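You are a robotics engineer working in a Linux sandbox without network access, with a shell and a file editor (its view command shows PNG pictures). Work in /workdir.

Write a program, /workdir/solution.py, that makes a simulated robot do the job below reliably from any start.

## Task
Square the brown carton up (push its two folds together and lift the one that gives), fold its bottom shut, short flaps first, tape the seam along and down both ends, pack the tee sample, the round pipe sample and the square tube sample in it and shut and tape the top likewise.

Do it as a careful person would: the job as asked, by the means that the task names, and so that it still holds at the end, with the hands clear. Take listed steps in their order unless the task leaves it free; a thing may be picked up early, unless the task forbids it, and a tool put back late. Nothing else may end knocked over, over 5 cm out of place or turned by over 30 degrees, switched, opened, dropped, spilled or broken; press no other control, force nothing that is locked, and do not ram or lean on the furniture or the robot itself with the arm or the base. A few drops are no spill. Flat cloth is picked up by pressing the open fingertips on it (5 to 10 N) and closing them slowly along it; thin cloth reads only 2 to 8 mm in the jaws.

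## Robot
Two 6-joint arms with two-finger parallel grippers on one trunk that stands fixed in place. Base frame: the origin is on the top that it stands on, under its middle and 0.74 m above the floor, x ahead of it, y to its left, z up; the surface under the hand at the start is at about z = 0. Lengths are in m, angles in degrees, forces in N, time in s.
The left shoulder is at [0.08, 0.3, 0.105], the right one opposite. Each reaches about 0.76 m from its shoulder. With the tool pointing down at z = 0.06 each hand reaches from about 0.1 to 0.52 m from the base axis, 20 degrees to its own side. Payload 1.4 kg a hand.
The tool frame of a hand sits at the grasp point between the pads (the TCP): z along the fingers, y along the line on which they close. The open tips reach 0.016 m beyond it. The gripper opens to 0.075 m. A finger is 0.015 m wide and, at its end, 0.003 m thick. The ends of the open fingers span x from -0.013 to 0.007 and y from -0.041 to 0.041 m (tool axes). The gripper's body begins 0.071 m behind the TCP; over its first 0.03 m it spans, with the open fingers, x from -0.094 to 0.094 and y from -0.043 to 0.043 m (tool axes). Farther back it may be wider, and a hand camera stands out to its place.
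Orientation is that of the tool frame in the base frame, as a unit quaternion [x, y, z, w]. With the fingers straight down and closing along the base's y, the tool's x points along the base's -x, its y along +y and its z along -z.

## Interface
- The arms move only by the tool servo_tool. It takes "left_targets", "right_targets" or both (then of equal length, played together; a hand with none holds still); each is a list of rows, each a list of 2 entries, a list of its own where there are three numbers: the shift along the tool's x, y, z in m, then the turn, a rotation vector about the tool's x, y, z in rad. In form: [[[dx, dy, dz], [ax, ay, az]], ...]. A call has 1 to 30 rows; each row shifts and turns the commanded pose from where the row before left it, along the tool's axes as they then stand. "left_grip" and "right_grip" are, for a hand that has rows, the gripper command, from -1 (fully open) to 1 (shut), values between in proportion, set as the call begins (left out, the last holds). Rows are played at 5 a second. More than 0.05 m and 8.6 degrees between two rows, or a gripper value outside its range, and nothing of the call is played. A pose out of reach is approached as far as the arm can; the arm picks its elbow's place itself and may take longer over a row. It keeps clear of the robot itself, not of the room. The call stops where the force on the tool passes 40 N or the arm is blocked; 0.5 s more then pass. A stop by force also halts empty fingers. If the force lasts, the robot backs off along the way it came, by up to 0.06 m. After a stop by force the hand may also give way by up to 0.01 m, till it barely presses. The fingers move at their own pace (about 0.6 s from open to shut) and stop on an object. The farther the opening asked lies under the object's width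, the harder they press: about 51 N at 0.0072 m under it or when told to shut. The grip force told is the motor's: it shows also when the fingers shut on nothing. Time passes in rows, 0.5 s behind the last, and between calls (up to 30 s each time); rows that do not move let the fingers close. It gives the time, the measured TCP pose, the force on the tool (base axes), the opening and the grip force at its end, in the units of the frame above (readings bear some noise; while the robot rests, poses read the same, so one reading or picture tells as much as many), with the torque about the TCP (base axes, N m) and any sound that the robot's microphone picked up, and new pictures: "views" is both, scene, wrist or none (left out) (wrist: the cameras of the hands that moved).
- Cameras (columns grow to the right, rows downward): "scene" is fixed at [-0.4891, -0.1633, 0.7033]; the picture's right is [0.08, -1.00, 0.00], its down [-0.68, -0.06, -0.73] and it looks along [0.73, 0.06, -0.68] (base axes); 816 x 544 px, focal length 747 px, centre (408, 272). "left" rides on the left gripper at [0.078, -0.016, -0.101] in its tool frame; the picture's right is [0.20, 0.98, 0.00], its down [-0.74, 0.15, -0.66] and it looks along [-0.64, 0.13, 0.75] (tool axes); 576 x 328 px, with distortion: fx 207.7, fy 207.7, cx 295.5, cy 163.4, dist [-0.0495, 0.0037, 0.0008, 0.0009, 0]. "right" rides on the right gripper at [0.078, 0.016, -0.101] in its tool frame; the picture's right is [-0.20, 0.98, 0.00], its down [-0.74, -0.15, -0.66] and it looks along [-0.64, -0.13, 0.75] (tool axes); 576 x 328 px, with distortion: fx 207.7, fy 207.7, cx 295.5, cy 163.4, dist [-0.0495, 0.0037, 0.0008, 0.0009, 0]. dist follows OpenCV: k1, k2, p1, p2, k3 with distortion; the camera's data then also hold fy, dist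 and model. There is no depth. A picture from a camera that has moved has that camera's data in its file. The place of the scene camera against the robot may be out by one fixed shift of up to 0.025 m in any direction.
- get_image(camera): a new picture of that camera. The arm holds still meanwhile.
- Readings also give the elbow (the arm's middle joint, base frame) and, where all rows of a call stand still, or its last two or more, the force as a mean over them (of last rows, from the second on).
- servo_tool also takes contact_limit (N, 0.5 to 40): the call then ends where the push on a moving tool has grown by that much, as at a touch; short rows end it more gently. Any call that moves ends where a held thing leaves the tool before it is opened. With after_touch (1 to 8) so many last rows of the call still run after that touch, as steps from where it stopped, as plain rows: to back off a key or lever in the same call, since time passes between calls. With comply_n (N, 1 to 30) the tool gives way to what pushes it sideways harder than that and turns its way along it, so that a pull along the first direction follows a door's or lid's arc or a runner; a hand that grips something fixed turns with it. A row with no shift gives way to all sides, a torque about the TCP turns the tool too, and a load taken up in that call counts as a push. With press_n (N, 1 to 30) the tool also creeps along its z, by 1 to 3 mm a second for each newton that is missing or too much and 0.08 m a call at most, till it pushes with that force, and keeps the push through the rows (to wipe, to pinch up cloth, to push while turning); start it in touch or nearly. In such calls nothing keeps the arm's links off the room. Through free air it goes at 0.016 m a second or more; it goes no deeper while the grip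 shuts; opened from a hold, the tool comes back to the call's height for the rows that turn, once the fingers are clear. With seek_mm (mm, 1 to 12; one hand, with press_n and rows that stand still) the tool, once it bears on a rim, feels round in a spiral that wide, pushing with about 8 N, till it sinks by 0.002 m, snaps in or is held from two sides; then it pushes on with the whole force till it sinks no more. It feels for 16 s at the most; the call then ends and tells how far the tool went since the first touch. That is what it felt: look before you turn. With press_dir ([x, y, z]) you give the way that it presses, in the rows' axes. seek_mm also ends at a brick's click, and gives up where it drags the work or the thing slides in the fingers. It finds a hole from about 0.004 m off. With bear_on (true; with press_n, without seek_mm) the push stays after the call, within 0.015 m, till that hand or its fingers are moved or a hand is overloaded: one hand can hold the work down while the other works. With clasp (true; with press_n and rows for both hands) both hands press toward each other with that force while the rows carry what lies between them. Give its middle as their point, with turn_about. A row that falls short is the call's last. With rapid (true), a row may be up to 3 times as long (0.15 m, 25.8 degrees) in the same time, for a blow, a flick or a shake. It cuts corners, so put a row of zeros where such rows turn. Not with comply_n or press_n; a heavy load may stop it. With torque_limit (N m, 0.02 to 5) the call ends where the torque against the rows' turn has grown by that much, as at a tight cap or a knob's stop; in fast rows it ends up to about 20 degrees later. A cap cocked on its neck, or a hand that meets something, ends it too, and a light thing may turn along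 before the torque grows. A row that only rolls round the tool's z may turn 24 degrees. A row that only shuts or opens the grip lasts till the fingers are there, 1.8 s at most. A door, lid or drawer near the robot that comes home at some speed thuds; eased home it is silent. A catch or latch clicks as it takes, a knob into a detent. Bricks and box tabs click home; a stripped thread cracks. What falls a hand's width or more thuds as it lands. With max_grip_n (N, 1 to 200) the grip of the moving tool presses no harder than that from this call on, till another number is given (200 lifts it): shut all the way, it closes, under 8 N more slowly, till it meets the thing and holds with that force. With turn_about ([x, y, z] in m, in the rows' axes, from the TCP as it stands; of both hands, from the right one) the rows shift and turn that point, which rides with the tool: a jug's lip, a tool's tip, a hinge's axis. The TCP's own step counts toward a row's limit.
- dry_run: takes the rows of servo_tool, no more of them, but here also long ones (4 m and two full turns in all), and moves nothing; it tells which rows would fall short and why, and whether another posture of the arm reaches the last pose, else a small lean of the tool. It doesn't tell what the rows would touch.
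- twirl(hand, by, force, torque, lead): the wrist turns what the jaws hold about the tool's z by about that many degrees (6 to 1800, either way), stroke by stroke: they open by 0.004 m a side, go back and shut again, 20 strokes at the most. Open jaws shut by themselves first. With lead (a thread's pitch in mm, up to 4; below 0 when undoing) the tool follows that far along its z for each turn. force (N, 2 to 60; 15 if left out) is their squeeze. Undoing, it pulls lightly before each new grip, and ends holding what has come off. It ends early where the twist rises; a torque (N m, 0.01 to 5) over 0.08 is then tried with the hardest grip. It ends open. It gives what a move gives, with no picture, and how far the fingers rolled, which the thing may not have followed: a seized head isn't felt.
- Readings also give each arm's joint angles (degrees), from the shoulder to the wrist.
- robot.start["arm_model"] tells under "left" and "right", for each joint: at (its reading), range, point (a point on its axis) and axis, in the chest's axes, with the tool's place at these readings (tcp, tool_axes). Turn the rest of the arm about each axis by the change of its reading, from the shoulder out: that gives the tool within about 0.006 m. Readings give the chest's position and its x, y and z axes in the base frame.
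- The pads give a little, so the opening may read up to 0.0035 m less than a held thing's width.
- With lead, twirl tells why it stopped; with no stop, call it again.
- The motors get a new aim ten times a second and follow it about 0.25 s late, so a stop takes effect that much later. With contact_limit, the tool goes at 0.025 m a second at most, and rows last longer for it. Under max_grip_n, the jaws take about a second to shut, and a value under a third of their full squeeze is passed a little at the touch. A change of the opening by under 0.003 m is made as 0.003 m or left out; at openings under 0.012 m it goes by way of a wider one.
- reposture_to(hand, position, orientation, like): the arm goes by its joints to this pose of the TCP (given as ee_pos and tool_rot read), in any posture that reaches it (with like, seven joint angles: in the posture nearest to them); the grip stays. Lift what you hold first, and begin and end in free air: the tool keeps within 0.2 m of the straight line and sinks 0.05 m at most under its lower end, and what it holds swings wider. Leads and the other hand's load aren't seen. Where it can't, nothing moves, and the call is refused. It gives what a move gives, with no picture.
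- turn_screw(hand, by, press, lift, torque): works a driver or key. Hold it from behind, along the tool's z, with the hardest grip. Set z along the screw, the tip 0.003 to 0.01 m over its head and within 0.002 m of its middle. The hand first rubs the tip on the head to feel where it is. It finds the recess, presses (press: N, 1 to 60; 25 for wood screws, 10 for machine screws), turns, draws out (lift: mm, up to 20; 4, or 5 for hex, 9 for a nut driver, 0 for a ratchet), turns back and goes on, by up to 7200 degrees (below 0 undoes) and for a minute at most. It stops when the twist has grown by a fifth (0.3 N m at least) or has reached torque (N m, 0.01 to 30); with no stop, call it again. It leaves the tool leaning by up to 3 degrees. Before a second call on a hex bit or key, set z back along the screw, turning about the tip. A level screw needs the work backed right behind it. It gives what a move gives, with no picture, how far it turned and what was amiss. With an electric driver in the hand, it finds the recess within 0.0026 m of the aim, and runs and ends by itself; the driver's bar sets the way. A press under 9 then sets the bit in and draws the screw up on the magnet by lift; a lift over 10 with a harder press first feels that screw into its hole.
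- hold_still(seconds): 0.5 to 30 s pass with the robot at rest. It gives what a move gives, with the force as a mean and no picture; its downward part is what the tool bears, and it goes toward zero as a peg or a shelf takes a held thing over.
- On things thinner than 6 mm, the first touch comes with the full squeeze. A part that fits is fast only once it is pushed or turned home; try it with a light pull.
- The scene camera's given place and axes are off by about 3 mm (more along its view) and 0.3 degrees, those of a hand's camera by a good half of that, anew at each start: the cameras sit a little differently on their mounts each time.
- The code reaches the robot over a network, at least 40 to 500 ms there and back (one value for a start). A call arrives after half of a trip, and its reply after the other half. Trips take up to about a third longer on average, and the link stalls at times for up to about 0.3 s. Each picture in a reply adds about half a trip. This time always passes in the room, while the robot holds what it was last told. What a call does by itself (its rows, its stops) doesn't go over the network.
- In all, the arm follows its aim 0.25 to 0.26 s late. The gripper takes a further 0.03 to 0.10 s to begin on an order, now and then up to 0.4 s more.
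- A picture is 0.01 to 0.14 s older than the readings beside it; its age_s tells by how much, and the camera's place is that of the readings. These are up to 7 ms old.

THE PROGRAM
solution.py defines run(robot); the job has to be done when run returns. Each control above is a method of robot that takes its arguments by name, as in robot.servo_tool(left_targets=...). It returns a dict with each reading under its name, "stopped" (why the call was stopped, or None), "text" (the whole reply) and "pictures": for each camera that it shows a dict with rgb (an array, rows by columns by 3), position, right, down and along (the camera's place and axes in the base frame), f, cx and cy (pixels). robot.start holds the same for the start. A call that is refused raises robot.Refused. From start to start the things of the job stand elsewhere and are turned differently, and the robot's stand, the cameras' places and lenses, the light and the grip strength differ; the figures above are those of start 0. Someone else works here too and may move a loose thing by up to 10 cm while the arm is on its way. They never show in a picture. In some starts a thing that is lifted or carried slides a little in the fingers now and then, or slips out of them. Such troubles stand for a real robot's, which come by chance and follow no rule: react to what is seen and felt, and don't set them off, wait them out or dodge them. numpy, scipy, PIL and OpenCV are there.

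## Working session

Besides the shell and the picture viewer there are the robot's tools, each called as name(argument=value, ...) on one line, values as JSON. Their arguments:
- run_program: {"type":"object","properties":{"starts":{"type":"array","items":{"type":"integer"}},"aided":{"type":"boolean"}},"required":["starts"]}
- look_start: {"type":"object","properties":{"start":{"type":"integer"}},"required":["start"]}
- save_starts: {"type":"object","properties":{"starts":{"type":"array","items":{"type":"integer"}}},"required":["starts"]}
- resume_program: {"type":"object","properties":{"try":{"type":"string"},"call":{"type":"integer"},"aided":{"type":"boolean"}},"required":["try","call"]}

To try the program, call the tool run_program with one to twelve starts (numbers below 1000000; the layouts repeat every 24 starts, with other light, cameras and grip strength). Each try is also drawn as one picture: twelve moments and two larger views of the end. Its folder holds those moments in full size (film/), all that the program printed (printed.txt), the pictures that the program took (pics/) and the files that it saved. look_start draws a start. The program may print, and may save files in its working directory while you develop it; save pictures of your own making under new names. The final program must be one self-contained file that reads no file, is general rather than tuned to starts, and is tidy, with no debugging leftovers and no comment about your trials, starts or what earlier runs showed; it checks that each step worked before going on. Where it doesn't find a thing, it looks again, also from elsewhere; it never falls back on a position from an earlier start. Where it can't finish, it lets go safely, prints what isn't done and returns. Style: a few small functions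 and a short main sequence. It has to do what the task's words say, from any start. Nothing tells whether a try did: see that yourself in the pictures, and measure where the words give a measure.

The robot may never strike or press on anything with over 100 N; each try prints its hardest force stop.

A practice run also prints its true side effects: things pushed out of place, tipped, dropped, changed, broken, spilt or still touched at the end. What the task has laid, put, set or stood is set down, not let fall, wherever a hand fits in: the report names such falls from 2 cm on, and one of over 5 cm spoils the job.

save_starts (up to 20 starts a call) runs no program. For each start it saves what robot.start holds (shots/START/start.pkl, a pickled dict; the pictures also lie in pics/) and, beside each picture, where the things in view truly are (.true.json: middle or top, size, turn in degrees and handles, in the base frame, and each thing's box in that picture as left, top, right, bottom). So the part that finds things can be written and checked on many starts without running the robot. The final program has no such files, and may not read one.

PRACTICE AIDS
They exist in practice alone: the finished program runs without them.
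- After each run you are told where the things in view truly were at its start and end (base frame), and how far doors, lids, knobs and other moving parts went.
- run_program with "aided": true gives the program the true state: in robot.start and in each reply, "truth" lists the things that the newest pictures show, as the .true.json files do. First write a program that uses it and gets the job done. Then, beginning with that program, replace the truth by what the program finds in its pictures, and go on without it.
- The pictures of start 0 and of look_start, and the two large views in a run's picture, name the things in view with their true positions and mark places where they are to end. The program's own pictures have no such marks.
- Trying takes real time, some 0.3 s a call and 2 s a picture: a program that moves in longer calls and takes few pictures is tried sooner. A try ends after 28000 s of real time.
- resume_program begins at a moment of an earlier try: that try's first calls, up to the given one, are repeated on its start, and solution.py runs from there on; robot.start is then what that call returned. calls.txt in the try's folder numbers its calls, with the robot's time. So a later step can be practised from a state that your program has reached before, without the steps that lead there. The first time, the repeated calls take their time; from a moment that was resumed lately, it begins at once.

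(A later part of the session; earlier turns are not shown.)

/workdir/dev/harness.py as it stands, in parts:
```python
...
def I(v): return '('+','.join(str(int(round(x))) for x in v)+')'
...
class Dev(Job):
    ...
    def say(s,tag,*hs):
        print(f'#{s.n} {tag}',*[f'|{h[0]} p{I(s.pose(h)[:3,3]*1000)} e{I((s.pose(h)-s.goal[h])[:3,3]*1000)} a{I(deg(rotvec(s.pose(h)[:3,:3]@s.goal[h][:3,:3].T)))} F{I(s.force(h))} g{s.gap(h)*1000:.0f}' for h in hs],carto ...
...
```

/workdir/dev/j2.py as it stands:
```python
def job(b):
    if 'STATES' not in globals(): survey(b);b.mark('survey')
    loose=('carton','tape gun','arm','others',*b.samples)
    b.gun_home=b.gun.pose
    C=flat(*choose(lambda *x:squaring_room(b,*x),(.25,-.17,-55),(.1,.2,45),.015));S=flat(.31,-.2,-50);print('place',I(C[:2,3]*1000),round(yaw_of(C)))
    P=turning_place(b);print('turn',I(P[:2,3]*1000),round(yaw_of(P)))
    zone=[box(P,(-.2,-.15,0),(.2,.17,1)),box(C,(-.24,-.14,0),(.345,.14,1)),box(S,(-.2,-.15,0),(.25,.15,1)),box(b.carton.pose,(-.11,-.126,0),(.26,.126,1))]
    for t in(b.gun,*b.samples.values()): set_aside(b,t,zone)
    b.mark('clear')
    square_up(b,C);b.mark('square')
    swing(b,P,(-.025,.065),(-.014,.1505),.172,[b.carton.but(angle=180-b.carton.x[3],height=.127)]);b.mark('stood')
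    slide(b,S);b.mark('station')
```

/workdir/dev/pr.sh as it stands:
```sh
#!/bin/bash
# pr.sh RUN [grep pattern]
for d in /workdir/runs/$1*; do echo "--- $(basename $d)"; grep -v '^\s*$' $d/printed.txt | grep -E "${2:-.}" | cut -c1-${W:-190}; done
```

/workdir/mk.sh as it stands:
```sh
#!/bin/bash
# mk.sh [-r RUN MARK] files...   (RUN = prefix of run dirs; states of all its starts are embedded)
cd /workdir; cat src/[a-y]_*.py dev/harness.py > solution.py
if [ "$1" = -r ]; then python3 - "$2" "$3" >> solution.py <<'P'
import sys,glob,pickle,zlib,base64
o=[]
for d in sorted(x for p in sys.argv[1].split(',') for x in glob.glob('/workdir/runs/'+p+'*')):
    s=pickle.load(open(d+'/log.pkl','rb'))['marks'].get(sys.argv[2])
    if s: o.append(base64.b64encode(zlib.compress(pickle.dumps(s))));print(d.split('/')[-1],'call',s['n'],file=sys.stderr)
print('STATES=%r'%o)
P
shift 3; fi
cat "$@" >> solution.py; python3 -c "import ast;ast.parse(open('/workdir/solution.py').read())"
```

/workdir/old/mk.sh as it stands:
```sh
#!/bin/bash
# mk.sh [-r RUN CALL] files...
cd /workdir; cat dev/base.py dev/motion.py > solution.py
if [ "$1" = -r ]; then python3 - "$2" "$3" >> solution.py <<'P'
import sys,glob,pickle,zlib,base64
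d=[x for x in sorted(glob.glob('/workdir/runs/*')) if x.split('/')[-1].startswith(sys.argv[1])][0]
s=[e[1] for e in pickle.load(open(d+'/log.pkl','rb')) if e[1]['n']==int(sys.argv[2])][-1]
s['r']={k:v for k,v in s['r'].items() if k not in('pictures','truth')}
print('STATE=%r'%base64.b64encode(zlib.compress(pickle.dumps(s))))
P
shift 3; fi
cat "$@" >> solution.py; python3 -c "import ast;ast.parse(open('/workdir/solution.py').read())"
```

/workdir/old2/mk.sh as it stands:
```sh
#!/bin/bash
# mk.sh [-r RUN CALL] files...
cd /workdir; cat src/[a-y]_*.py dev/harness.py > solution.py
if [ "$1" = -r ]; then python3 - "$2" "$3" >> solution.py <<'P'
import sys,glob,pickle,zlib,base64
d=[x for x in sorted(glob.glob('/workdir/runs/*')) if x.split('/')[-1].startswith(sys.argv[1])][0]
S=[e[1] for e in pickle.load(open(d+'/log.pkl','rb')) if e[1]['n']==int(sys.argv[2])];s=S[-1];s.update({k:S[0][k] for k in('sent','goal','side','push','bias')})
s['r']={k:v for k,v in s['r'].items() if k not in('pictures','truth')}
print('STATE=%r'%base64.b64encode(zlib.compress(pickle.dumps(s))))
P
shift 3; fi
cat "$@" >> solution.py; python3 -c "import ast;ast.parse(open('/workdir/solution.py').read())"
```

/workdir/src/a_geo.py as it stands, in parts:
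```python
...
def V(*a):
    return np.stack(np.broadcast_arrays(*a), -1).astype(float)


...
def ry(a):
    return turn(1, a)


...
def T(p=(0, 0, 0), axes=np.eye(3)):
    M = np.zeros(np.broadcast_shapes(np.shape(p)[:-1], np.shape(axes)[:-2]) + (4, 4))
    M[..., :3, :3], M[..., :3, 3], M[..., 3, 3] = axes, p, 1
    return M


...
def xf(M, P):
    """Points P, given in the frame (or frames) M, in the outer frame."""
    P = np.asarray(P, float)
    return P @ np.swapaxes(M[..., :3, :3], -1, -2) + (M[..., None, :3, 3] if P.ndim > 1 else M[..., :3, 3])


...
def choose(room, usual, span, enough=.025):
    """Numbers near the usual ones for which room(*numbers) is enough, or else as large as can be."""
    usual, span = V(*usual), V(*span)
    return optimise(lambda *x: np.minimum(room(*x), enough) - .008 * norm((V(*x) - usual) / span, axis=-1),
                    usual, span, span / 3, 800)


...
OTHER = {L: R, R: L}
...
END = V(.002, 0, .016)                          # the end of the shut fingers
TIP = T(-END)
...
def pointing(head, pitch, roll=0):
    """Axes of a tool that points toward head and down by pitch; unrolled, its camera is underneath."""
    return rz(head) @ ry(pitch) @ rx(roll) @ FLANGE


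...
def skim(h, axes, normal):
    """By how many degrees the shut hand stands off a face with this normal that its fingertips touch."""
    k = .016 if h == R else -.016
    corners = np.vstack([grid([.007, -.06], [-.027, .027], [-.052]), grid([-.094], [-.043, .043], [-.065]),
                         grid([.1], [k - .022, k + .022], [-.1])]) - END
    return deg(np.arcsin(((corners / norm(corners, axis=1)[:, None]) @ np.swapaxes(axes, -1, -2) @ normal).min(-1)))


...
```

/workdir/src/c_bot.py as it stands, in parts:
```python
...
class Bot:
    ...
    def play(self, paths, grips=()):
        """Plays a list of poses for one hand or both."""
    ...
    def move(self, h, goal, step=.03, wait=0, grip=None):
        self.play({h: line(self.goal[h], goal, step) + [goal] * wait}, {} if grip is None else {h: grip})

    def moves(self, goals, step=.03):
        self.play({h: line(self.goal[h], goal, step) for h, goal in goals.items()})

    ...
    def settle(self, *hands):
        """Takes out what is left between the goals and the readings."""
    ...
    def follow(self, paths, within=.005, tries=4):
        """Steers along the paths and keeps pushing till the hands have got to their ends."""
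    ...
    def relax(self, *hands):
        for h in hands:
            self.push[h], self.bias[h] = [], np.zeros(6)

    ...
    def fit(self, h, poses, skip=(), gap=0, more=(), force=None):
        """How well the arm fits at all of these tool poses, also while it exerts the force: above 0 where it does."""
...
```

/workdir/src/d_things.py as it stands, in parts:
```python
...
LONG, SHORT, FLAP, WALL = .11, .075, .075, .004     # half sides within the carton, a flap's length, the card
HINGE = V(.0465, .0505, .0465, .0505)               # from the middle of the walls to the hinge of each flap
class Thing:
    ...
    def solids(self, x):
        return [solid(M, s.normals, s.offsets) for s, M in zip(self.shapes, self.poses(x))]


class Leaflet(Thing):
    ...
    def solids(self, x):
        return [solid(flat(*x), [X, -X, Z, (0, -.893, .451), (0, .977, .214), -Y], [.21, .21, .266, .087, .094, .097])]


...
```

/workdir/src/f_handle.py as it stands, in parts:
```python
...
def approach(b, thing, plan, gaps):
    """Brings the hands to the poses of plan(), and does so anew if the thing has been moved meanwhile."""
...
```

```bash
cd /workdir && for r in 048 050 052 053 055; do echo == $r; grep -v '^\s*$' runs/${r}_*/printed.txt | sed -e 's/a([-0-9,]*) //g; s/ g[0-9]* / /g; s/T[-0-9?/]* //' | cut -c1-170 | head -${N:-24}; done
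```

```text
== 048
#129 pre t248 |l p(239,-116,171) e(-1,0,0) F(0,0,3) |r p(425,-370,247) e(0,0,1) F(7,-2,6) W84.5 B0/-0/0/-1 C(332,-241,127)(-53,0,-90)
#131 15 t250 |r p(392,-319,247) e(6,-1,2) F(10,-4,6) W87.6 B0/29/0/-1 C(332,-241,131)(-52,-2,-90)
#132 30 t252 |r p(377,-305,237) e(-1,2,-3) F(8,-4,5) W88.6 B0/46/0/-1 C(331,-244,134)(-53,-4,-90)
#133 45 t253 |r p(363,-292,229) e(-8,5,-3) F(6,-2,6) W89.1 B0/56/0/-1 C(331,-243,127)(-54,0,-90)
#134 60 t255 |r p(357,-288,216) e(-8,1,-5) F(6,-1,8) W89.1 B0/69/0/-1 C(331,-243,126)(-54,0,-90)
#135 78 t256 |r p(355,-285,202) e(-6,-2,-4) F(5,-1,7) W89.1 B0/82/0/-1 C(331,-243,127)(-54,0,-90)
#136 95 t257 |r p(356,-285,187) e(-3,-4,-2) F(4,-1,7) W88.7 B0/95/0/-1 C(333,-244,127)(-54,0,-90)
#144 top t266 |l p(268,-150,272) e(0,0,0) F(0,0,5) W88.4 B1/?/0/-1 C(333,-244,127)(-53,0,-90)
#145 112 t268 |r p(360,-290,174) e(0,-6,1) F(2,4,7) W88.4 B1/?/0/-1 C(334,-244,127)(-53,0,-90)
#146 129 t269 |r p(366,-294,160) e(1,-4,2) F(0,3,6) W87.9 B1/?/0/-1 C(335,-243,127)(-53,0,-90)
#147 146 t271 |r p(373,-299,151) e(1,-1,5) F(-3,4,8) W87.3 B1/?/1/-1 C(336,-242,127)(-52,0,-90)
#149 held t280 |r p(375,-302,148) e(3,-3,3) F(-4,3,7) W87.3 B1/?/2/-1 C(336,-242,127)(-52,0,-90)
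#150 rest t282 |r p(359,-281,206) e(0,0,-3) F(-3,-3,-6) W87.5 B1/?/2/-1 C(336,-243,127)(-52,0,-90)
#159 rim t292 |r p(385,-313,191) e(-1,1,-2) F(0,2,7) W87.5 B1/?/1/-1 C(336,-243,127)(-52,0,-90)
#165 15 t299 |l p(262,-156,244) e(2,1,2) F(-4,8,-2) W87.6 B6/105/1/-2 C(340,-252,127)(-51,0,-90)
#166 30 t300 |l p(272,-165,224) e(2,3,-15) F(-5,9,-4) W87.4 B2/101/1/-2 C(350,-266,127)(-51,0,-90)
#167 45 t302 |l p(278,-176,217) e(0,2,-16) F(-4,9,-5) W87.4 B2/99/1/-2 C(357,-276,127)(-50,0,-90)
#168 60 t303 |l p(283,-184,210) e(-2,3,-14) F(-5,10,-6) W87.4 B2/98/1/-1 C(363,-281,127)(-50,0,-90)
#169 78 t305 |l p(284,-185,196) e(-7,8,-13) F(-6,12,-6) W87.4 B2/97/1/-1 C(365,-282,127)(-50,0,-90)
#170 95 t306 |l p(284,-189,192) e(-8,7,-1) F(-4,13,-5) W87.4 B2/96/1/-1 C(367,-281,127)(-50,0,-90)
#171 112 t307 |l p(286,-189,175) e(-6,5,-2) F(-6,9,-4) W87.4 B3/95/1/-1 C(375,-290,127)(-50,0,-90)
#172 129 t309 |l p(286,-189,166) e(-1,0,3) F(-5,10,-4) W87.4 B2/95/1/-1 C(380,-298,127)(-50,0,-90)
#173 146 t310 |l p(281,-186,161) e(1,-5,9) F(0,-1,4) W87.4 B4/89/1/-1 C(380,-298,127)(-51,0,-90)
#175 held t319 |l p(277,-176,138) e(-3,5,-13) F(0,0,2) W87.4 B2/89/1/-1 C(381,-299,127)(-50,0,-90)
== 050
right choose (60,20,80) 0.015 69 (-35,29,82,81,-69,-24)
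#161 pre t298 |l p(256,-137,240) e(0,3,0) F(-3,7,-2) |r p(404,-351,161) e(2,-2,-8) F(4,-9,2) W87.4 B1/89/1/-1 C(332,-243,127)(-52,0,-90)
#162 15 t300 |l p(262,-151,247) e(-3,1,5) F(-6,8,-2) |r p(406,-351,159) e(4,-2,-10) F(6,-10,1) W87.4 B11/89/1/-1 C(332,-245,129)(-51,2,-90)
#163 30 t301 |l p(273,-163,237) e(-2,0,-2) F(-6,10,-3) |r p(405,-351,162) e(3,-2,-7) F(6,-8,-2) W87.4 B32/89/1/-1 C(333,-245,127)(-51,0,-90)
#164 45 t303 |l p(281,-174,226) e(-2,1,-8) F(-6,11,-2) |r p(401,-348,164) e(-1,1,-4) F(5,-6,-4) W87.5 B57/89/1/-1 C(330,-241,126)(-51,0,-90)
#165 60 t304 |l p(287,-181,214) e(-3,2,-10) F(-6,9,-2) |r p(401,-348,167) e(-1,1,-2) F(2,-3,-4) W87.4 B75/89/0/-1 C(330,-240,126)(-51,0,-90)
#166 78 t305 |l p(296,-183,202) e(1,7,-7) F(-4,10,-2) |r p(401,-348,170) e(-1,1,1) F(2,-2,-4) W87.4 B91/89/0/-1 C(330,-239,126)(-52,0,-90)
#167 95 t307 |l p(299,-189,188) e(2,3,-5) F(-3,10,-3) |r p(401,-348,170) e(-1,1,2) F(-1,1,-4) W87.4 B104/89/0/-1 C(330,-240,126)(-52,0,-90)
#168 112 t308 |l p(293,-186,173) e(-2,4,-4) F(-5,10,-5) |r p(402,-348,174) e(0,1,5) F(2,-8,-2) W87.4 B115/89/0/-1 C(323,-225,126)(-50,0,-90)
#169 129 t310 |l p(289,-180,161) e(-3,5,-2) F(-3,8,-1) |r p(402,-348,174) e(0,1,5) F(2,-6,0) W87.4 B121/89/0/-1 C(317,-214,126)(-48,0,-90)
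#170 146 t311 |l p(285,-177,149) e(0,0,-3) F(1,-2,5) |r p(402,-348,173) e(0,1,4) F(2,-2,0) W87.4 B131/89/0/-1 C(317,-214,126)(-48,0,-90)
#172 held t320 |l p(282,-173,145) e(-2,4,-7) F(-2,4,1) W87.4 B135/89/0/-1 C(316,-213,126)(-48,0,-90)
#174 rel t323 W87.4 B83/89/0/-1 C(316,-213,127)(-48,0,-90)
left choose (-88,35,20) 0.015 58 (-45,36,45,54,34,48)
right choose (30,45,0) 0.017 46 (-24,-37,107,80,-35,-44)
#184 pre t341 |l p(382,-158,237) e(0,-4,-13) F(12,-10,7) |r p(255,-280,244) e(1,0,-1) F(-2,-4,4) W87.4 B83/88/0/-0 C(317,-213,126)(-48,0,-90)
#185 15 t342 |l p(374,-163,237) e(3,1,-12) F(14,-6,9) |r p(260,-272,237) e(-4,-2,-7) F(-3,-7,6) W88.2 B83/88/8/7 C(318,-213,127)(-47,0,-90)
#186 30 t343 |l p(369,-167,236) e(8,6,-9) F(15,-4,9) |r p(261,-267,229) e(-13,-5,-11) F(-6,-10,6) W88.6 B83/88/12/14 C(319,-212,126)(-47,0,-90)
#187 45 t344 |l p(360,-174,228) e(7,6,-9) F(16,-1,10) |r p(261,-260,211) e(-22,-6,-21) F(-8,-11,7) W88.2 B84/88/10/39 C(324,-207,126)(-47,0,-90)
#188 60 t346 |l p(365,-169,225) e(19,18,-1) F(14,2,12) |r p(269,-256,205) e(-21,-9,-16) F(-8,-13,8) W88.1 B84/88/10/42 C(331,-201,126)(-47,0,-91)
#189 75 t347 |l p(368,-166,220) e(26,25,6) F(14,7,14) |r p(275,-253,197) e(-19,-9,-13) F(-10,-13,11) W87.9 B85/88/10/49 C(336,-195,125)(-47,0,-91)
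! arms #190 -0.003
#190 90 t348 |l p(315,-191,196) e(-24,1,-5) F(5,-2,18) |r p(306,-238,199) e(9,4,3) F(0,-5,7) W87.4 B88/90/6/63 C(364,-170,129)(-38,-2,-90)
! arms #191 -0.003
== 052
right choose (60,76,90) 0.007 14 (18,-6,90,86,-9,49)
#185 105 t343 |r p(269,-168,182) e(-5,3,0) F(4,3,6) W87.4 B110/88/0/-1 C(318,-216,126)(-47,0,-90)
#186 122 t344 |r p(265,-166,166) e(-8,4,0) F(6,2,6) W87.4 B129/88/0/-1 C(318,-216,126)(-47,0,-90)
#187 138 t345 |r p(265,-169,147) e(-4,-3,-5) F(6,-3,5) W87.4 B141/88/0/-1 C(318,-217,127)(-47,0,-90)
#188 150 t347 |r p(265,-164,138) e(1,-3,-4) F(7,-2,3) W87.5 B148/88/0/-1 C(318,-217,127)(-47,0,-90)
#190 held t360 |r p(265,-162,140) e(1,-2,-2) F(6,-1,4) W87.8 B148/88/0/-1 C(318,-217,127)(-47,0,-90)
#191 rel t365 W87.8 B90/88/0/-1 C(319,-217,127)(-47,0,-90)
right choose (-10,72,20) 0.013 11 (5,2,80,80,5,34)
#195 105 t372 |r p(359,-264,177) e(5,-5,-5) F(7,-2,6) W87.8 B90/113/0/-1 C(319,-218,127)(-47,0,-90)
#196 122 t373 |r p(362,-268,165) e(6,-7,-2) F(5,1,7) W87.8 B90/129/0/-1 C(319,-218,126)(-47,0,-90)
#197 138 t374 |r p(362,-268,151) e(2,-3,-2) F(1,3,5) W87.8 B90/141/0/-1 C(319,-218,126)(-47,0,-90)
#198 150 t375 |r p(364,-271,145) e(-1,0,2) F(-1,3,6) W87.8 B90/146/0/-1 C(319,-218,126)(-47,0,-90)
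#200 held t388 |r p(366,-271,141) e(1,0,-2) F(-1,2,5) W87.7 B90/143/0/-1 C(325,-224,126)(-47,0,-90)
#201 rel t394 W87.7 B90/90/0/-1 C(328,-229,127)(-47,0,-90)
right choose (30,45,0) 0.017 46 (-19,-42,109,80,-32,-39)
#214 pre t409 |l p(307,-119,251) e(-2,-1,-1) F(-3,8,-4) |r p(236,-263,244) e(-1,0,-1) F(0,-4,3) W87.7 B90/90/0/-1 C(328,-229,126)(-47,0,-90)
#215 12/12 t410 |l p(295,-129,250) e(-6,-3,-2) F(-1,10,-4) |r p(247,-256,243) e(2,0,-1) F(-2,-5,3) W87.4 B90/90/5/4 C(351,-226,126)(-35,0,-90)
#216 26/26 t411 |l p(291,-134,248) e(-1,0,1) F(1,13,-2) |r p(250,-251,237) e(-4,-4,-4) F(-3,-7,6) W87.4 B90/90/10/10 C(352,-226,126)(-35,0,-90)
#217 40/40 t412 |l p(285,-142,243) e(1,0,2) F(6,6,10) |r p(253,-250,224) e(-9,-10,-11) F(-4,-11,6) W87.4 B90/90/12/25 C(354,-224,127)(-34,0,-90)
#218 40/60 t414 |l p(282,-141,230) e(-1,1,-12) F(5,4,7) |r p(269,-239,212) e(-3,-8,-10) F(-3,-12,8) W87.4 B90/90/10/53 C(373,-200,126)(-25,0,-90)
#219 40/78 t415 |l p(256,-156,225) e(-27,-14,-16) F(0,1,4) |r p(277,-219,204) e(0,7,-2) F(0,-2,4) W89.4 B90/90/1/37 C(384,-170,127)(-31,0,-90)
#220 40/91 t416 |l p(256,-154,210) e(-27,-11,-32) F(-1,0,2) |r p(274,-214,191) e(-5,11,-4) F(2,-2,5) W89.1 B90/90/2/32 C(383,-167,127)(-31,0,-90)
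#221 50/91 t417 |l p(272,-143,210) e(-6,4,-26) F(1,-4,3) |r p(277,-220,190) e(-2,5,-5) F(2,-2,3) W89.3 B90/90/2/32 C(383,-167,127)(-31,0,-90)
#222 65/91 t418 |l p(281,-134,205) e(9,18,-20) F(2,0,4) |r p(277,-225,190) e(-2,0,-4) F(2,1,2) W89.3 B90/90/2/32 C(383,-167,127)(-31,0,-90)
== 053
['(-11,-47,111,74,-24,-24)', '(-31,-36,124,74,-45,-66)'] [0.0093 0.0134]
#210 pinch t403 |l p(338,-126,220) e(0,0,0) F(-5,7,-1) W87.4 B90/90/0/-1 C(331,-226,127)(-48,0,-90)
#215 pre t411 |r p(233,-259,248) e(1,0,-1) F(1,-4,4) W87.4 B90/90/0/-1 C(331,-226,127)(-48,0,-90)
#216 12 t412 |l p(335,-130,221) e(-3,-4,0) F(-1,8,1) |r p(244,-247,248) e(2,3,-1) F(-3,-7,4) W87.4 B90/90/7/-0 C(332,-227,128)(-47,0,-91)
#217 26 t414 |l p(336,-129,221) e(-2,-3,1) F(0,8,-1) |r p(245,-243,236) e(-6,-2,-9) F(-5,-9,4) W87.4 B90/90/10/1 C(334,-226,130)(-47,1,-92)
#218 40 t415 |l p(340,-125,220) e(3,1,0) F(2,7,0) |r p(247,-240,222) e(-13,-7,-16) F(-5,-8,5) W87.4 B90/90/8/1 C(341,-222,129)(-45,0,-92)
#219 56 t416 |l p(348,-119,221) e(10,7,0) F(3,6,0) |r p(254,-234,211) e(-15,-9,-16) F(-5,-8,6) W87.4 B90/90/8/1 C(353,-215,127)(-44,0,-90)
#220 74 t417 |l p(354,-113,220) e(16,12,0) F(2,7,-1) |r p(262,-231,200) e(-13,-12,-11) F(-4,-9,8) W87.4 B90/90/10/1 C(362,-209,126)(-43,0,-90)
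#221 91 t418 |l p(358,-110,220) e(20,16,0) F(5,6,-1) |r p(267,-228,192) e(-10,-12,-2) F(-5,-11,11) W87.4 B90/90/9/2 C(368,-204,126)(-42,0,-90)
#222 held t424 |r p(269,-228,192) e(-8,-11,-2) F(-9,-12,11) W87.4 B90/90/9/2 C(369,-203,126)(-42,0,-90)
#223 rel t428 W87.4 B90/90/2/-0 C(349,-216,127)(-45,0,-90)
#232 pre t438 |l p(367,-133,251) e(0,1,-2) F(-2,2,2) |r p(278,-278,172) e(-1,1,1) F(-2,-4,2) W88.4 B90/90/1/-0 C(355,-213,127)(-46,0,-90)
#233 12 t440 |l p(348,-152,250) e(-4,-3,-3) F(0,11,-3) |r p(282,-278,173) e(3,1,2) F(-4,-5,3) W87.6 B90/90/5/8 C(354,-216,127)(-46,0,-90)
#234 26 t441 |l p(343,-157,248) e(0,1,-2) F(3,13,1) |r p(282,-278,173) e(3,1,2) F(-6,-3,1) W87.6 B90/90/5/15 C(354,-216,127)(-46,0,-90)
#235 40 t442 |l p(337,-163,244) e(3,4,1) F(6,6,10) |r p(282,-278,173) e(3,1,2) F(-3,-3,2) W87.4 B90/90/5/24 C(354,-216,126)(-46,0,-90)
#236 56 t443 |l p(321,-178,222) e(-6,-3,-10) F(3,2,9) |r p(282,-280,173) e(3,0,2) F(-3,1,0) W87.4 B90/90/5/65 C(354,-216,126)(-46,0,-90)
#237 74 t444 |l p(313,-182,203) e(-8,-1,-14) F(0,0,9) |r p(281,-279,172) e(2,0,0) F(0,1,-1) W87.4 B90/90/5/90 C(354,-216,126)(-46,0,-90)
#238 90 t446 |l p(320,-181,202) e(2,2,0) F(-1,0,10) |r p(275,-279,168) e(-4,0,-3) F(-1,3,0) W87.4 B90/90/3/90 C(354,-216,126)(-46,0,-90)
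#239 held t451 |l p(321,-181,202) e(2,2,0) F(-1,0,10) W87.4 B90/90/3/90 C(355,-216,126)(-46,0,-90)
#241 rel t456 W87.5 B90/90/1/51 C(354,-215,127)(-46,0,-90)
END call 241
== 055
#249 pre t463 |l p(382,-120,185) e(-2,-2,1) F(8,-7,4) |r p(256,-246,247) e(-2,2,-1) F(0,-4,3) W87.5 B90/90/1/51 C(354,-215,126)(-46,0,-90)
#250 5 t464 |l p(373,-126,185) e(-10,-7,1) F(8,-4,1) |r p(267,-239,250) e(3,3,3) F(-4,-7,3) W87.4 B90/90/4/51 C(352,-222,140)(-43,1,-101)
#251 8 t465 |l p(371,-122,181) e(-13,-4,-3) F(6,2,-1) |r p(275,-236,253) e(6,1,7) F(-6,-9,4) W87.4 B90/90/7/51 C(355,-221,142)(-39,0,-105)
#252 11 t466 |l p(371,-120,179) e(-13,-1,-5) F(5,4,-4) |r p(281,-232,256) e(7,1,12) F(-6,-10,6) W87.4 B90/90/12/51 C(357,-219,143)(-38,0,-107)
#253 13 t468 |l p(370,-116,177) e(-13,2,-7) F(8,4,-1) |r p(287,-228,254) e(7,-1,13) F(-9,-12,10) W87.5 B90/90/16/51 C(361,-217,142)(-35,0,-108)
#254 13 t469 |l p(376,-116,179) e(-7,3,-5) F(10,4,-1) |r p(288,-226,237) e(2,-6,1) F(-8,-14,10) W87.4 B90/90/27/51 C(366,-213,134)(-37,0,-101)
#255 10 t470 |l p(393,-119,188) e(9,-1,4) F(7,2,0) |r p(285,-220,216) e(-8,-5,-10) F(-7,-11,11) W87.4 B90/90/34/51 C(373,-208,126)(-46,0,-90)
#256 65 t471 |l p(398,-115,187) e(14,3,3) F(0,6,-4) |r p(289,-215,212) e(-7,-4,-6) F(-4,-8,18) W87.4 B90/90/42/51 C(377,-204,126)(-46,0,-90)
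#257 78 t472 |l p(404,-110,186) e(20,9,2) F(1,6,-5) |r p(293,-209,208) e(-6,-2,2) F(-5,-9,21) W87.4 B90/90/43/51 C(383,-198,125)(-46,0,-90)
#258 89 t474 |l p(392,-119,187) e(8,0,3) F(0,2,-4) |r p(304,-202,199) e(2,5,3) F(-1,-2,15) W87.5 B90/90/90/51 C(371,-210,126)(-46,0,-90)
! reach left (-45,45,14,76,22,20) -4.5 4 5
TROUBLE the left hand cannot reach there ['job:525', 'play:439', 'play:270']
END call 259
```

```bash
cd /workdir && cat > src/h_flaps.py <<'E'


# ---------------------------------------------------------------- folding the flaps

RIGHT, FAR, LEFT, NEAR = range(4)


def spot(c, i, angle, reach=.056, along=0):
    """A frame on the outside of upper flap i (or of its wall): x out of the card, z away from the hinge."""
    return c.poses(c.x)[i] @ T(V(WALL / 2, 0, HINGE[i]), ry(-angle)) @ T((WALL / 2, along, reach))


def poke(c, F, off, *angles):
    """The tool pose that has the fingers' end over the spot F."""
    return T(xf(F, X * off), c.pose[:3, :3] @ pointing(*angles)) @ TIP


def backstop(b, h, i, along, usual, others):
    """Gives the poses of a fingertip by wall i, clear of the other hand at its poses."""
    c = b.carton
    F = spot(c, i, 0, -.02, along)

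    def room(*x):
        poses = [poke(c, F, off, *x) for off in (0, .02)]
        return np.min([b.fit(h, poses, ['carton'], other=M, force=-7 * F[:3, 0]) for M in others]
                      + [skim(h, poses[0][..., :3, :3], F[:3, 0]) / 800], 0)

    x = choose(room, usual, (45, 40, 150), .015)
    print('#stop', h, I(x), round(float(room(*x)), 3))
    return lambda off: poke(c, F, off, *x)


def finger_way(b, h, i, angles, along, usual, span):
    """Gives the poses of a fingertip on flap i at any angle, such that the hand clears the flaps on either side."""
    c = b.carton
    beside = [part for k, part in enumerate(c.solids(c.x)) if (k - i) % 2]

    def pose(angle, off, *x):
        return poke(c, spot(c, i, angle, .057, along), off, *x)

    def room(*x):
        poses = [pose(angles[0], .02, *x)] + [pose(a, 0, *x) for a in np.linspace(*angles, 4)]
        return b.fit(h, poses, ('carton', 'arm'), 0, beside)

    x = choose(room, usual, span, .015)
    print('#way', h, I(x), round(float(room(*x)), 3))
    return lambda angle, off=0: pose(angle, off, *x)


def bend(b, h, i, way, end, force, answer, at=END):
    """Folds flap i to the angle end under a finger, while the other hand answers each force with answer(force)."""
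    c, other = b.carton, OTHER[h]
    start = c.x[4 + i]
    b.move(h, way(start), .008)
    angles = np.linspace(start, end, int((end - start) / 14) + 2)
    for a, z in zip(angles, angles[1:]):
        F = -spot(c, i, min(z, 120))[:3, 0] * force * min(1, .3 + (z - start) / 45)
        b.push = {h: [(F, at)], other: [(answer(F), END)]}
        b.follow({h: [way(k) for k in np.linspace(a, z, 4)[1:]], other: [b.goal[other]]}, .006, 2,
                 [h] + [other] * (answer(F)[2] > -1))
        b.say(f'{z:.0f}', h, other)


def unbend(b, h, i, way, angle, rest):
    """Lets the flap spring back under the finger, and looks how far it stays."""
    b.relax(L, R)
    b.play({h: [way(a) for a in np.arange(angle, rest - 12, -4)] + [way(rest - 12, .012)], OTHER[h]: [b.goal[OTHER[h]]]})


def fold_against(b, h, i, end, force, along, way, usual, gap=0):
    """Folds flap i with one hand while the other backs the carton up at the wall that it is pushed toward."""
    start, wall = b.carton.x[4 + i], i if b.carton.x[4 + i] > 45 and h == R else (i + 2) % 4

    def plan():
        got['way'] = way()
        got['stop'] = backstop(b, OTHER[h], wall, -along, usual, [got['way'](a) for a in (start, 100, end)])
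        return {OTHER[h]: got['stop'](.02), h: got['way'](start, .02)}

    got = {}
    approach(b, b.carton, plan, {h: gap, OTHER[h]: 0})
    b.moves(plan())
    b.settle(L, R)
    b.move(OTHER[h], got['stop'](.001), .008)
    n = spot(b.carton, wall, 0)[:3, 0]
    bend(b, h, i, got['way'], end, force, lambda F: -n * .8 * max(0, F @ n), END + Y * gap / 2)
    return got['way'], got['stop']
E
cp src/h_flaps.py /tmp/h_draft.py; rm src/h_flaps.py; ./mk.sh dev/j2.py
```

```text
(no output)
```

run_program(starts=[12,2], aided=true)

```text
start 12: the program ran to its end; ended at 347 s after 243 calls; force stops 0; side effects: none; picture: runs/068_start12/film.png
truly, at the start (base frame, m): tee sample middle [0.763, -0.298, 0.018], turned 95.0 degrees; brown carton inside top [0.145, -0.155, 0.079], turned -72.0 degrees; round pipe sample middle [0.749, -0.124, 0.019], turned 77.0 degrees; square tube sample middle [0.68, -0.454, 0.015], turned -110.0 degrees; brown carton back top flap middle [0.318, -0.257, 0.011], turned to 0.0 degrees (shut 90.0, open 0.0); brown carton back wall middle [0.233, -0.284, 0.011], turned to 178.0 degrees (shut 90.0, open 0.0); red tape gun middle [0.471, -0.48, 0.029], turned 50.0 degrees; leaflet middle [0.466, 0.017, 0.133], turned -43.0 degrees; brown carton front top flap middle [0.273, -0.114, 0.002], turned to 0.0 degrees (shut 90.0, open 0.0); brown carton back bottom flap middle [0.149, -0.311, 0.011], turned to 0.0 degrees (shut 90.0, open 0.0); brown carton left top flap middle [0.258, -0.082, 0.008], turned to 0.0 degrees (shut 90.0, open 0.0); brown carton left wall middle [0.177, -0.108, 0.008], turned to 2.0 degrees (shut 90.0, open 0.0); brown carton front bottom flap middle [0.103, -0.168, 0.002],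 turned to 0.0 degrees (shut 90.0, open 0.0); brown carton left bottom flap middle [0.096, -0.133, 0.008], turned to 0.0 degrees (shut 90.0, open 0.0)
truly, at the end (base frame, m): brown carton middle [0.294, -0.181, 0.002], turned -51.0 degrees; tee sample middle [0.763, -0.298, 0.018], turned 95.0 degrees; round pipe sample middle [0.749, -0.124, 0.019], turned 77.0 degrees; square tube sample middle [0.68, -0.454, 0.015], turned -110.0 degrees; brown carton right wall middle [0.38, -0.286, 0.074], turned to 71.3 degrees (shut 90.0, open 0.0); brown carton left wall middle [0.238, -0.113, 0.075], turned to 71.3 degrees (shut 90.0, open 0.0); brown carton right bottom flap middle [0.314, -0.339, 0.074], turned to 1.2 degrees (shut 90.0, open 0.0); brown carton left bottom flap middle [0.173, -0.167, 0.075], turned to 0.0 degrees (shut 90.0, open 0.0); brown carton left top flap middle [0.304, -0.06, 0.075], turned to 1.0 degrees (shut 90.0, open 0.0); brown carton right top flap middle [0.446, -0.232, 0.074], turned to -0.0 degrees (shut 90.0, open 0.0); brown carton back wall middle [0.324, -0.218, 0.148], turned to 108.7 degrees (shut 90.0, open 0.0); brown carton back bottom flap middle [0.256, -0.274, 0.148], turned to 0.0 degrees (shut 90.0, open 0.0); brown carton back top flap middle [0.393, -0.162, 0.148], turned to 0.1 degrees (shut 90.0, open 0.0); brown carton front bottom flap middle [0.225, -0.237, 0.002], turned to 0.7 degrees (shut 90.0, open 0.0); brown carton front top flap middle [0.363, -0.124, 0.002], turned to 0.7 degrees (shut 90.0, open 0.0); red tape gun middle [0.557, -0.414, 0.029], turned 41.0 degrees
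truly, parts that move: brown carton back top flap turns from 90 (shut) to 0 (open) degrees: 0 at the start, 0 to 0.1 on the way, 0.1 at the end; brown carton back wall turns from 90 (shut) to 0 (open) degrees: 178 at the start, 45 to 178 on the way, 108.7 at the end; brown carton front top flap turns from 90 (shut) to 0 (open) degrees: 0 at the start, 0 to 0.7 on the way, 0.7 at the end; brown carton back bottom flap turns from 90 (shut) to 0 (open) degrees: 0 at the start, 0 to 0 on the way, 0 at the end; brown carton left top flap turns from 90 (shut) to 0 (open) degrees: 0 at the start, 0 to 5.5 on the way, 1 at the end; brown carton left wall turns from 90 (shut) to 0 (open) degrees: 2 at the start, 2 to 135 on the way, 71.3 at the end; brown carton front bottom flap turns from 90 (shut) to 0 (open) degrees: 0 at the start, 0 to 0.7 on the way, 0.7 at the end; brown carton left bottom flap turns from 90 (shut) to 0 (open) degrees: 0 at the start, 0 to 0 on the way, 0 at the end

start 2: the program ran to its end; ended at 103 s after 63 calls; force stops 0; side effects: none; picture: runs/068_start2/film.png
truly, at the start (base frame, m): brown carton middle [0.127, -0.162, 0.002], turned -49.0 degrees; tee sample middle [0.682, -0.295, 0.018], turned 40.0 degrees; brown carton inside top [0.093, -0.192, 0.079], turned -49.0 degrees; round pipe sample middle [0.562, -0.283, 0.019], turned -63.0 degrees; square tube sample middle [0.789, -0.232, 0.015], turned 58.0 degrees; red tape gun middle [0.436, -0.445, 0.029], turned 50.0 degrees; brown carton back top flap middle [0.292, -0.217, 0.011], turned to 0.0 degrees (shut 90.0, open 0.0); leaflet middle [0.356, 0.05, 0.133], turned -33.0 degrees; brown carton back wall middle [0.225, -0.276, 0.011], turned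 to 178.0 degrees (shut 90.0, open 0.0); brown carton back bottom flap middle [0.158, -0.334, 0.011], turned to 0.0 degrees (shut 90.0, open 0.0); brown carton front top flap middle [0.194, -0.104, 0.002], turned to 0.0 degrees (shut 90.0, open 0.0); brown carton left top flap middle [0.168, -0.08, 0.008], turned to 0.0 degrees (shut 90.0, open 0.0); brown carton left wall middle [0.104, -0.136, 0.008], turned to 2.0 degrees (shut 90.0, open 0.0); brown carton front bottom flap middle [0.06, -0.221, 0.002], turned to 0.0 degrees (shut 90.0, open 0.0); brown carton left bottom flap middle [0.04, -0.192, 0.008], turned to 0.0 degrees (shut 90.0, open 0.0); insulating tape middle [0.732, -0.513, 0.01], turned -51.0 degrees
truly, at the end (base frame, m): brown carton middle [0.127, -0.162, 0.002], turned -49.0 degrees; tee sample middle [0.682, -0.295, 0.018], turned 40.0 degrees; brown carton inside top [0.093, -0.192, 0.079], turned -49.0 degrees; round pipe sample middle [0.618, -0.25, 0.019], turned -56.0 degrees; square tube sample middle [0.789, -0.232, 0.015], turned 58.0 degrees; brown carton left top flap middle [0.168, -0.08, 0.008], turned to 0.0 degrees (shut 90.0, open 0.0); brown carton front top flap middle [0.194, -0.104, 0.002], turned to 0.0 degrees (shut 90.0, open 0.0); brown carton left wall middle [0.104, -0.136, 0.008], turned to 2.0 degrees (shut 90.0, open 0.0); brown carton left bottom flap middle [0.04, -0.192, 0.008], turned to 0.0 degrees (shut 90.0, open 0.0); brown carton back top flap middle [0.292, -0.217, 0.011], turned to 0.0 degrees (shut 90.0, open 0.0); brown carton front bottom flap middle [0.06, -0.221, 0.002], turned to 0.0 degrees (shut 90.0, open 0.0); leaflet middle [0.356, 0.05, 0.133], turned -33.0 degrees; brown carton back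 wall middle [0.225, -0.276, 0.011], turned to 178.0 degrees (shut 90.0, open 0.0); brown carton right top flap middle [0.312, -0.246, 0.004], turned to -0.0 degrees (shut 90.0, open 0.0); brown carton back bottom flap middle [0.158, -0.334, 0.011], turned to 0.0 degrees (shut 90.0, open 0.0); insulating tape middle [0.732, -0.513, 0.01], turned -51.0 degrees
truly, parts that move: brown carton back top flap turns from 90 (shut) to 0 (open) degrees: 0 at the start, 0 to 0 on the way, 0 at the end; brown carton back wall turns from 90 (shut) to 0 (open) degrees: 178 at the start, 178 to 178 on the way, 178 at the end; brown carton back bottom flap turns from 90 (shut) to 0 (open) degrees: 0 at the start, 0 to 0 on the way, 0 at the end; brown carton front top flap turns from 90 (shut) to 0 (open) degrees: 0 at the start, 0 to 0 on the way, 0 at the end; brown carton left top flap turns from 90 (shut) to 0 (open) degrees: 0 at the start, 0 to 0 on the way, 0 at the end; brown carton left wall turns from 90 (shut) to 0 (open) degrees: 2 at the start, 2 to 2 on the way, 2 at the end; brown carton front bottom flap turns from 90 (shut) to 0 (open) degrees: 0 at the start, 0 to 0 on the way, 0 at the end; brown carton left bottom flap turns from 90 (shut) to 0 (open) degrees: 0 at the start, 0 to 0 on the way, 0 at the end
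```

```bash
cd /workdir && dev/pr.sh 068_start12 | awk '/== survey/{f=1} f' | sed -e 's/a([-0-9,]*) //g; s/ g[0-9]* / /g' | cut -c1-200;  dev/pr.sh 068_start2 | tail -8
```

```text
== survey @31 t73 W2.0 C(211,-213,6)(-72,0,0)
place (268,-198) -61
turn (259,-179) -64
#35 find tape gun 3v 0.70 (471,-484,49)  err (0,-4)(-1)
spot tape gun (550,-411,46) 0.001
#61 find tape gun 3v 0.61 (559,-419,43)  err (2,-5)(2)
== clear @61 t108 W2.0 C(211,-213,6)(-72,0,0)
#66 find carton 3v 0.92 (187,-141,-72,1,0,0,-1,-1)  err (-1,1)(0,-1)
   dry every row is in reach
#89 find carton 3v 0.86 (264,-198,-63,3,0,1,0,0)  err (-2,-1)(0,1)
#94 find carton 3v 0.92 (265,-196,-63,2,0,1,1,0)  err (-1,1)(0,0)
#139 find carton 3v 0.69 (267,-194,-65,42,0,1,1,1) err (-1,1)(0,0)
#144 find carton 3v 0.83 (267,-192,-65,41,0,1,2,1)  err (-1,3)(0,-1)
#156 lean46 |r p(336,-353,128) e(-5,4,2) F(6,-6,3) |l p(222,-79,11) e(1,0,-1) F(1,2,8) W49.0 T1/-0/?/0 C(288,-238,60)(-65,0,0)
#157 lean55 |r p(324,-333,141) e(-9,8,0) F(0,-2,-4) |l p(222,-79,11) e(1,0,-1) F(0,0,9) W60.1 T1/-0/?/0 C(282,-228,69)(-66,0,0)
#158 lean70 |r p(310,-301,161) e(-9,9,2) F(5,-5,3) |l p(222,-79,11) e(1,0,-1) F(0,1,8) W74.4 T1/-0/?/0 C(275,-212,79)(-65,-1,1)
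#159 lean82 |r p(300,-279,163) e(-7,4,-1) F(6,-5,5) |l p(222,-79,11) e(1,0,-1) F(1,2,9) W85.4 T1/-0/?/0 C(269,-200,81)(-66,0,0)
#160 lean89 |r p(293,-270,159) e(-7,-1,-6) F(5,-5,8) |l p(222,-79,11) e(1,0,-1) F(1,1,8) W90.7 T2/-0/?/0 C(266,-195,79)(-66,0,0)
#161 lean93 |r p(291,-266,158) e(-5,-6,-7) F(4,-6,16) |l p(222,-79,11) e(1,0,-1) F(0,2,8) W92.8 T6/-0/?/0 C(265,-192,79)(-66,0,0)
#164 lean102 |r p(283,-247,155) e(-4,-6,-7) F(3,-1,13) |l p(132,76,339) e(0,3,2) F(2,0,-5) W101.8 T1/-0/?/0 C(260,-182,77)(-66,0,0)
#165 lean115 |r p(271,-220,146) e(-4,-5,-5) F(4,-2,8) |l p(132,76,339) e(0,3,2) F(1,0,-4) W115.2 T1/-0/?/0 C(254,-167,71)(-66,0,0)
#166 lean130 |r p(260,-196,127) e(-4,-5,-4) F(5,-2,6) |l p(132,76,339) e(0,3,2) F(1,0,-5) W129.5 T1/-0/?/0 C(247,-152,62)(-66,0,0)
#167 lean142 |r p(255,-185,116) e(-2,-7,8) F(4,-6,14) |l p(132,76,340) e(0,3,2) F(1,0,-4) W135.0 T1/-0/?/0 C(245,-144,56)(-66,0,0)
#169 held |r p(255,-184,116) e(-2,-6,8) F(2,-5,13) W135.0 T1/-0/?/0 C(246,-143,56)(-67,0,0)
#174 find carton 3v 0.76 (267,-182,-66,92,0,1,2,1) err (1,2)(0,-1)
== square @174 t265 W92.6 T1/-0/?/0 C(265,-181,79)(-66,0,0)
#pins {'left': ('(0,21,0)', 0.021), 'right': ('(127,30,28)', 0.008)}
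#179 find carton 3v 0.84 (266,-184,-66,93,1,-1,0,1)  err (0,0)(0,1)
#185 pin |l p(191,-80,79) e(1,-3,6) F(-5,10,0) |r p(283,-310,73) e(-2,1,-1) F(3,-7,-1) W81.1 T1/-0/0/0 C(267,-188,78)(-66,0,0)
#186 pin |l p(181,-79,79) e(1,-5,6) F(1,-1,-1) |r p(279,-306,73) e(-2,-1,-2) F(4,-9,-1) W80.7 T1/-0/0/0 C(262,-185,78)(-65,0,0)
#187 pin |l p(221,-68,196) e(5,-11,17) F(-2,-1,-5) |r p(300,-270,187) e(-17,18,6) F(-2,-1,-4) W76.0 B0/1/1/0 T1/-0/1/0 C(249,-146,76)(-53,0,0)
#192 find carton 3v 0.81 (238,-130,-53,75,1,-1,0,2) err (0,1)(0,-1)
== stood @192 t292 W76.0 B0/1/1/0 T1/-0/?/0 C(249,-146,76)(-53,0,0)
#pins {'left': ('(0,20,0)', 0.024), 'right': ('(133,30,-171)', 0.018)}
#197 find carton 3v 0.83 (238,-131,-53,76,0,0,-1,1)  err (0,0)(0,0)
#203 pin |l p(162,-29,80) e(1,-2,3) F(-4,8,-1) |r p(303,-237,75) e(-1,1,-1) F(5,-9,-2) W76.9 B0/1/1/0 T1/-0/1/0 C(238,-132,77)(-53,0,0)
#204 pin |l p(229,-102,84) e(2,-1,7) F(-5,9,0) |r p(380,-302,80) e(-2,1,3) F(-2,5,0) W70.1 B0/1/1/0 T1/-0/1/0 C(308,-200,78)(-50,-2,0)
#209 find carton 3v 0.83 (292,-184,-50,72,-2,-1,-1,0)  err (0,-1)(0,0)
#pins {'left': ('(0,20,0)', 0.024), 'right': ('(132,29,-170)', 0.017)}
#214 find carton 3v 0.82 (292,-183,-50,72,-1,0,-1,0)  err (0,-1)(0,0)
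#220 pin |l p(211,-88,83) e(2,-4,6) F(-5,9,0) |r p(365,-285,75) e(1,1,-1) F(6,-9,-3) W73.0 B0/1/1/0 T1/-0/1/0 C(293,-183,75)(-50,0,0)
#221 pin |l p(229,-104,85) e(2,-3,8) F(-6,9,1) |r p(382,-301,81) e(0,2,5) F(-2,5,0) W69.3 B0/1/1/0 T1/-0/1/0 C(310,-199,78)(-50,-2,0)
#226 find carton 3v 0.81 (294,-182,-50,71,-2,0,-1,0)  err (0,-2)(0,0)
#pins {'left': ('(0,20,0)', 0.024), 'right': ('(133,30,-171)', 0.018)}
#231 find carton 3v 0.81 (294,-181,-50,71,-1,0,-1,0)  err (0,-1)(0,0)
#237 pin |l p(213,-86,85) e(2,-5,7) F(-5,9,1) |r p(365,-283,74) e(1,1,-2) F(5,-8,-2) W72.2 B0/1/1/0 T1/-0/1/0 C(294,-181,75)(-51,0,0)
#238 pin |l p(228,-105,85) e(1,-4,7) F(-5,10,0) |r p(381,-302,80) e(0,1,4) F(-2,4,0) W69.7 B0/1/1/0 T1/-0/1/0 C(309,-199,78)(-51,-2,0)
#243 find carton 3v 0.81 (295,-183,-51,71,-2,0,-1,0)  err (1,-2)(0,0)
== station @243 t347 W71.3 B0/1/1/0 T1/-0/1/0 C(309,-199,75)(-51,0,0)
== end @243 t347 W71.3 B0/1/1/0 T1/-0/1/0 C(309,-199,75)(-51,0,0)
#29 find tape gun 3v 0.65 (436,-446,49)  err (0,-1)(-1)
spot tape gun (447,-541,33) 0.016
#55 find tape gun 3v 0.65 (448,-545,30)  err (-1,1)(0)
#59 find round pipe sample 3v 0.62 (617,-247,14)  err (-1,3)(70)
#63 find round pipe sample 3v 0.59 (617,-248,11)  err (-1,2)(67)
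! reach right (15,69,14,82,20,-39) -22.4 10 23
TROUBLE the right hand cannot reach there ['job:1543', 'set_aside:1208', 'pick:1149', 'move:609', 'play:1475', 'play:586', 'aims:573']
== end @63 t102 W2.0 C(176,-219,6)(-49,0,0)
```

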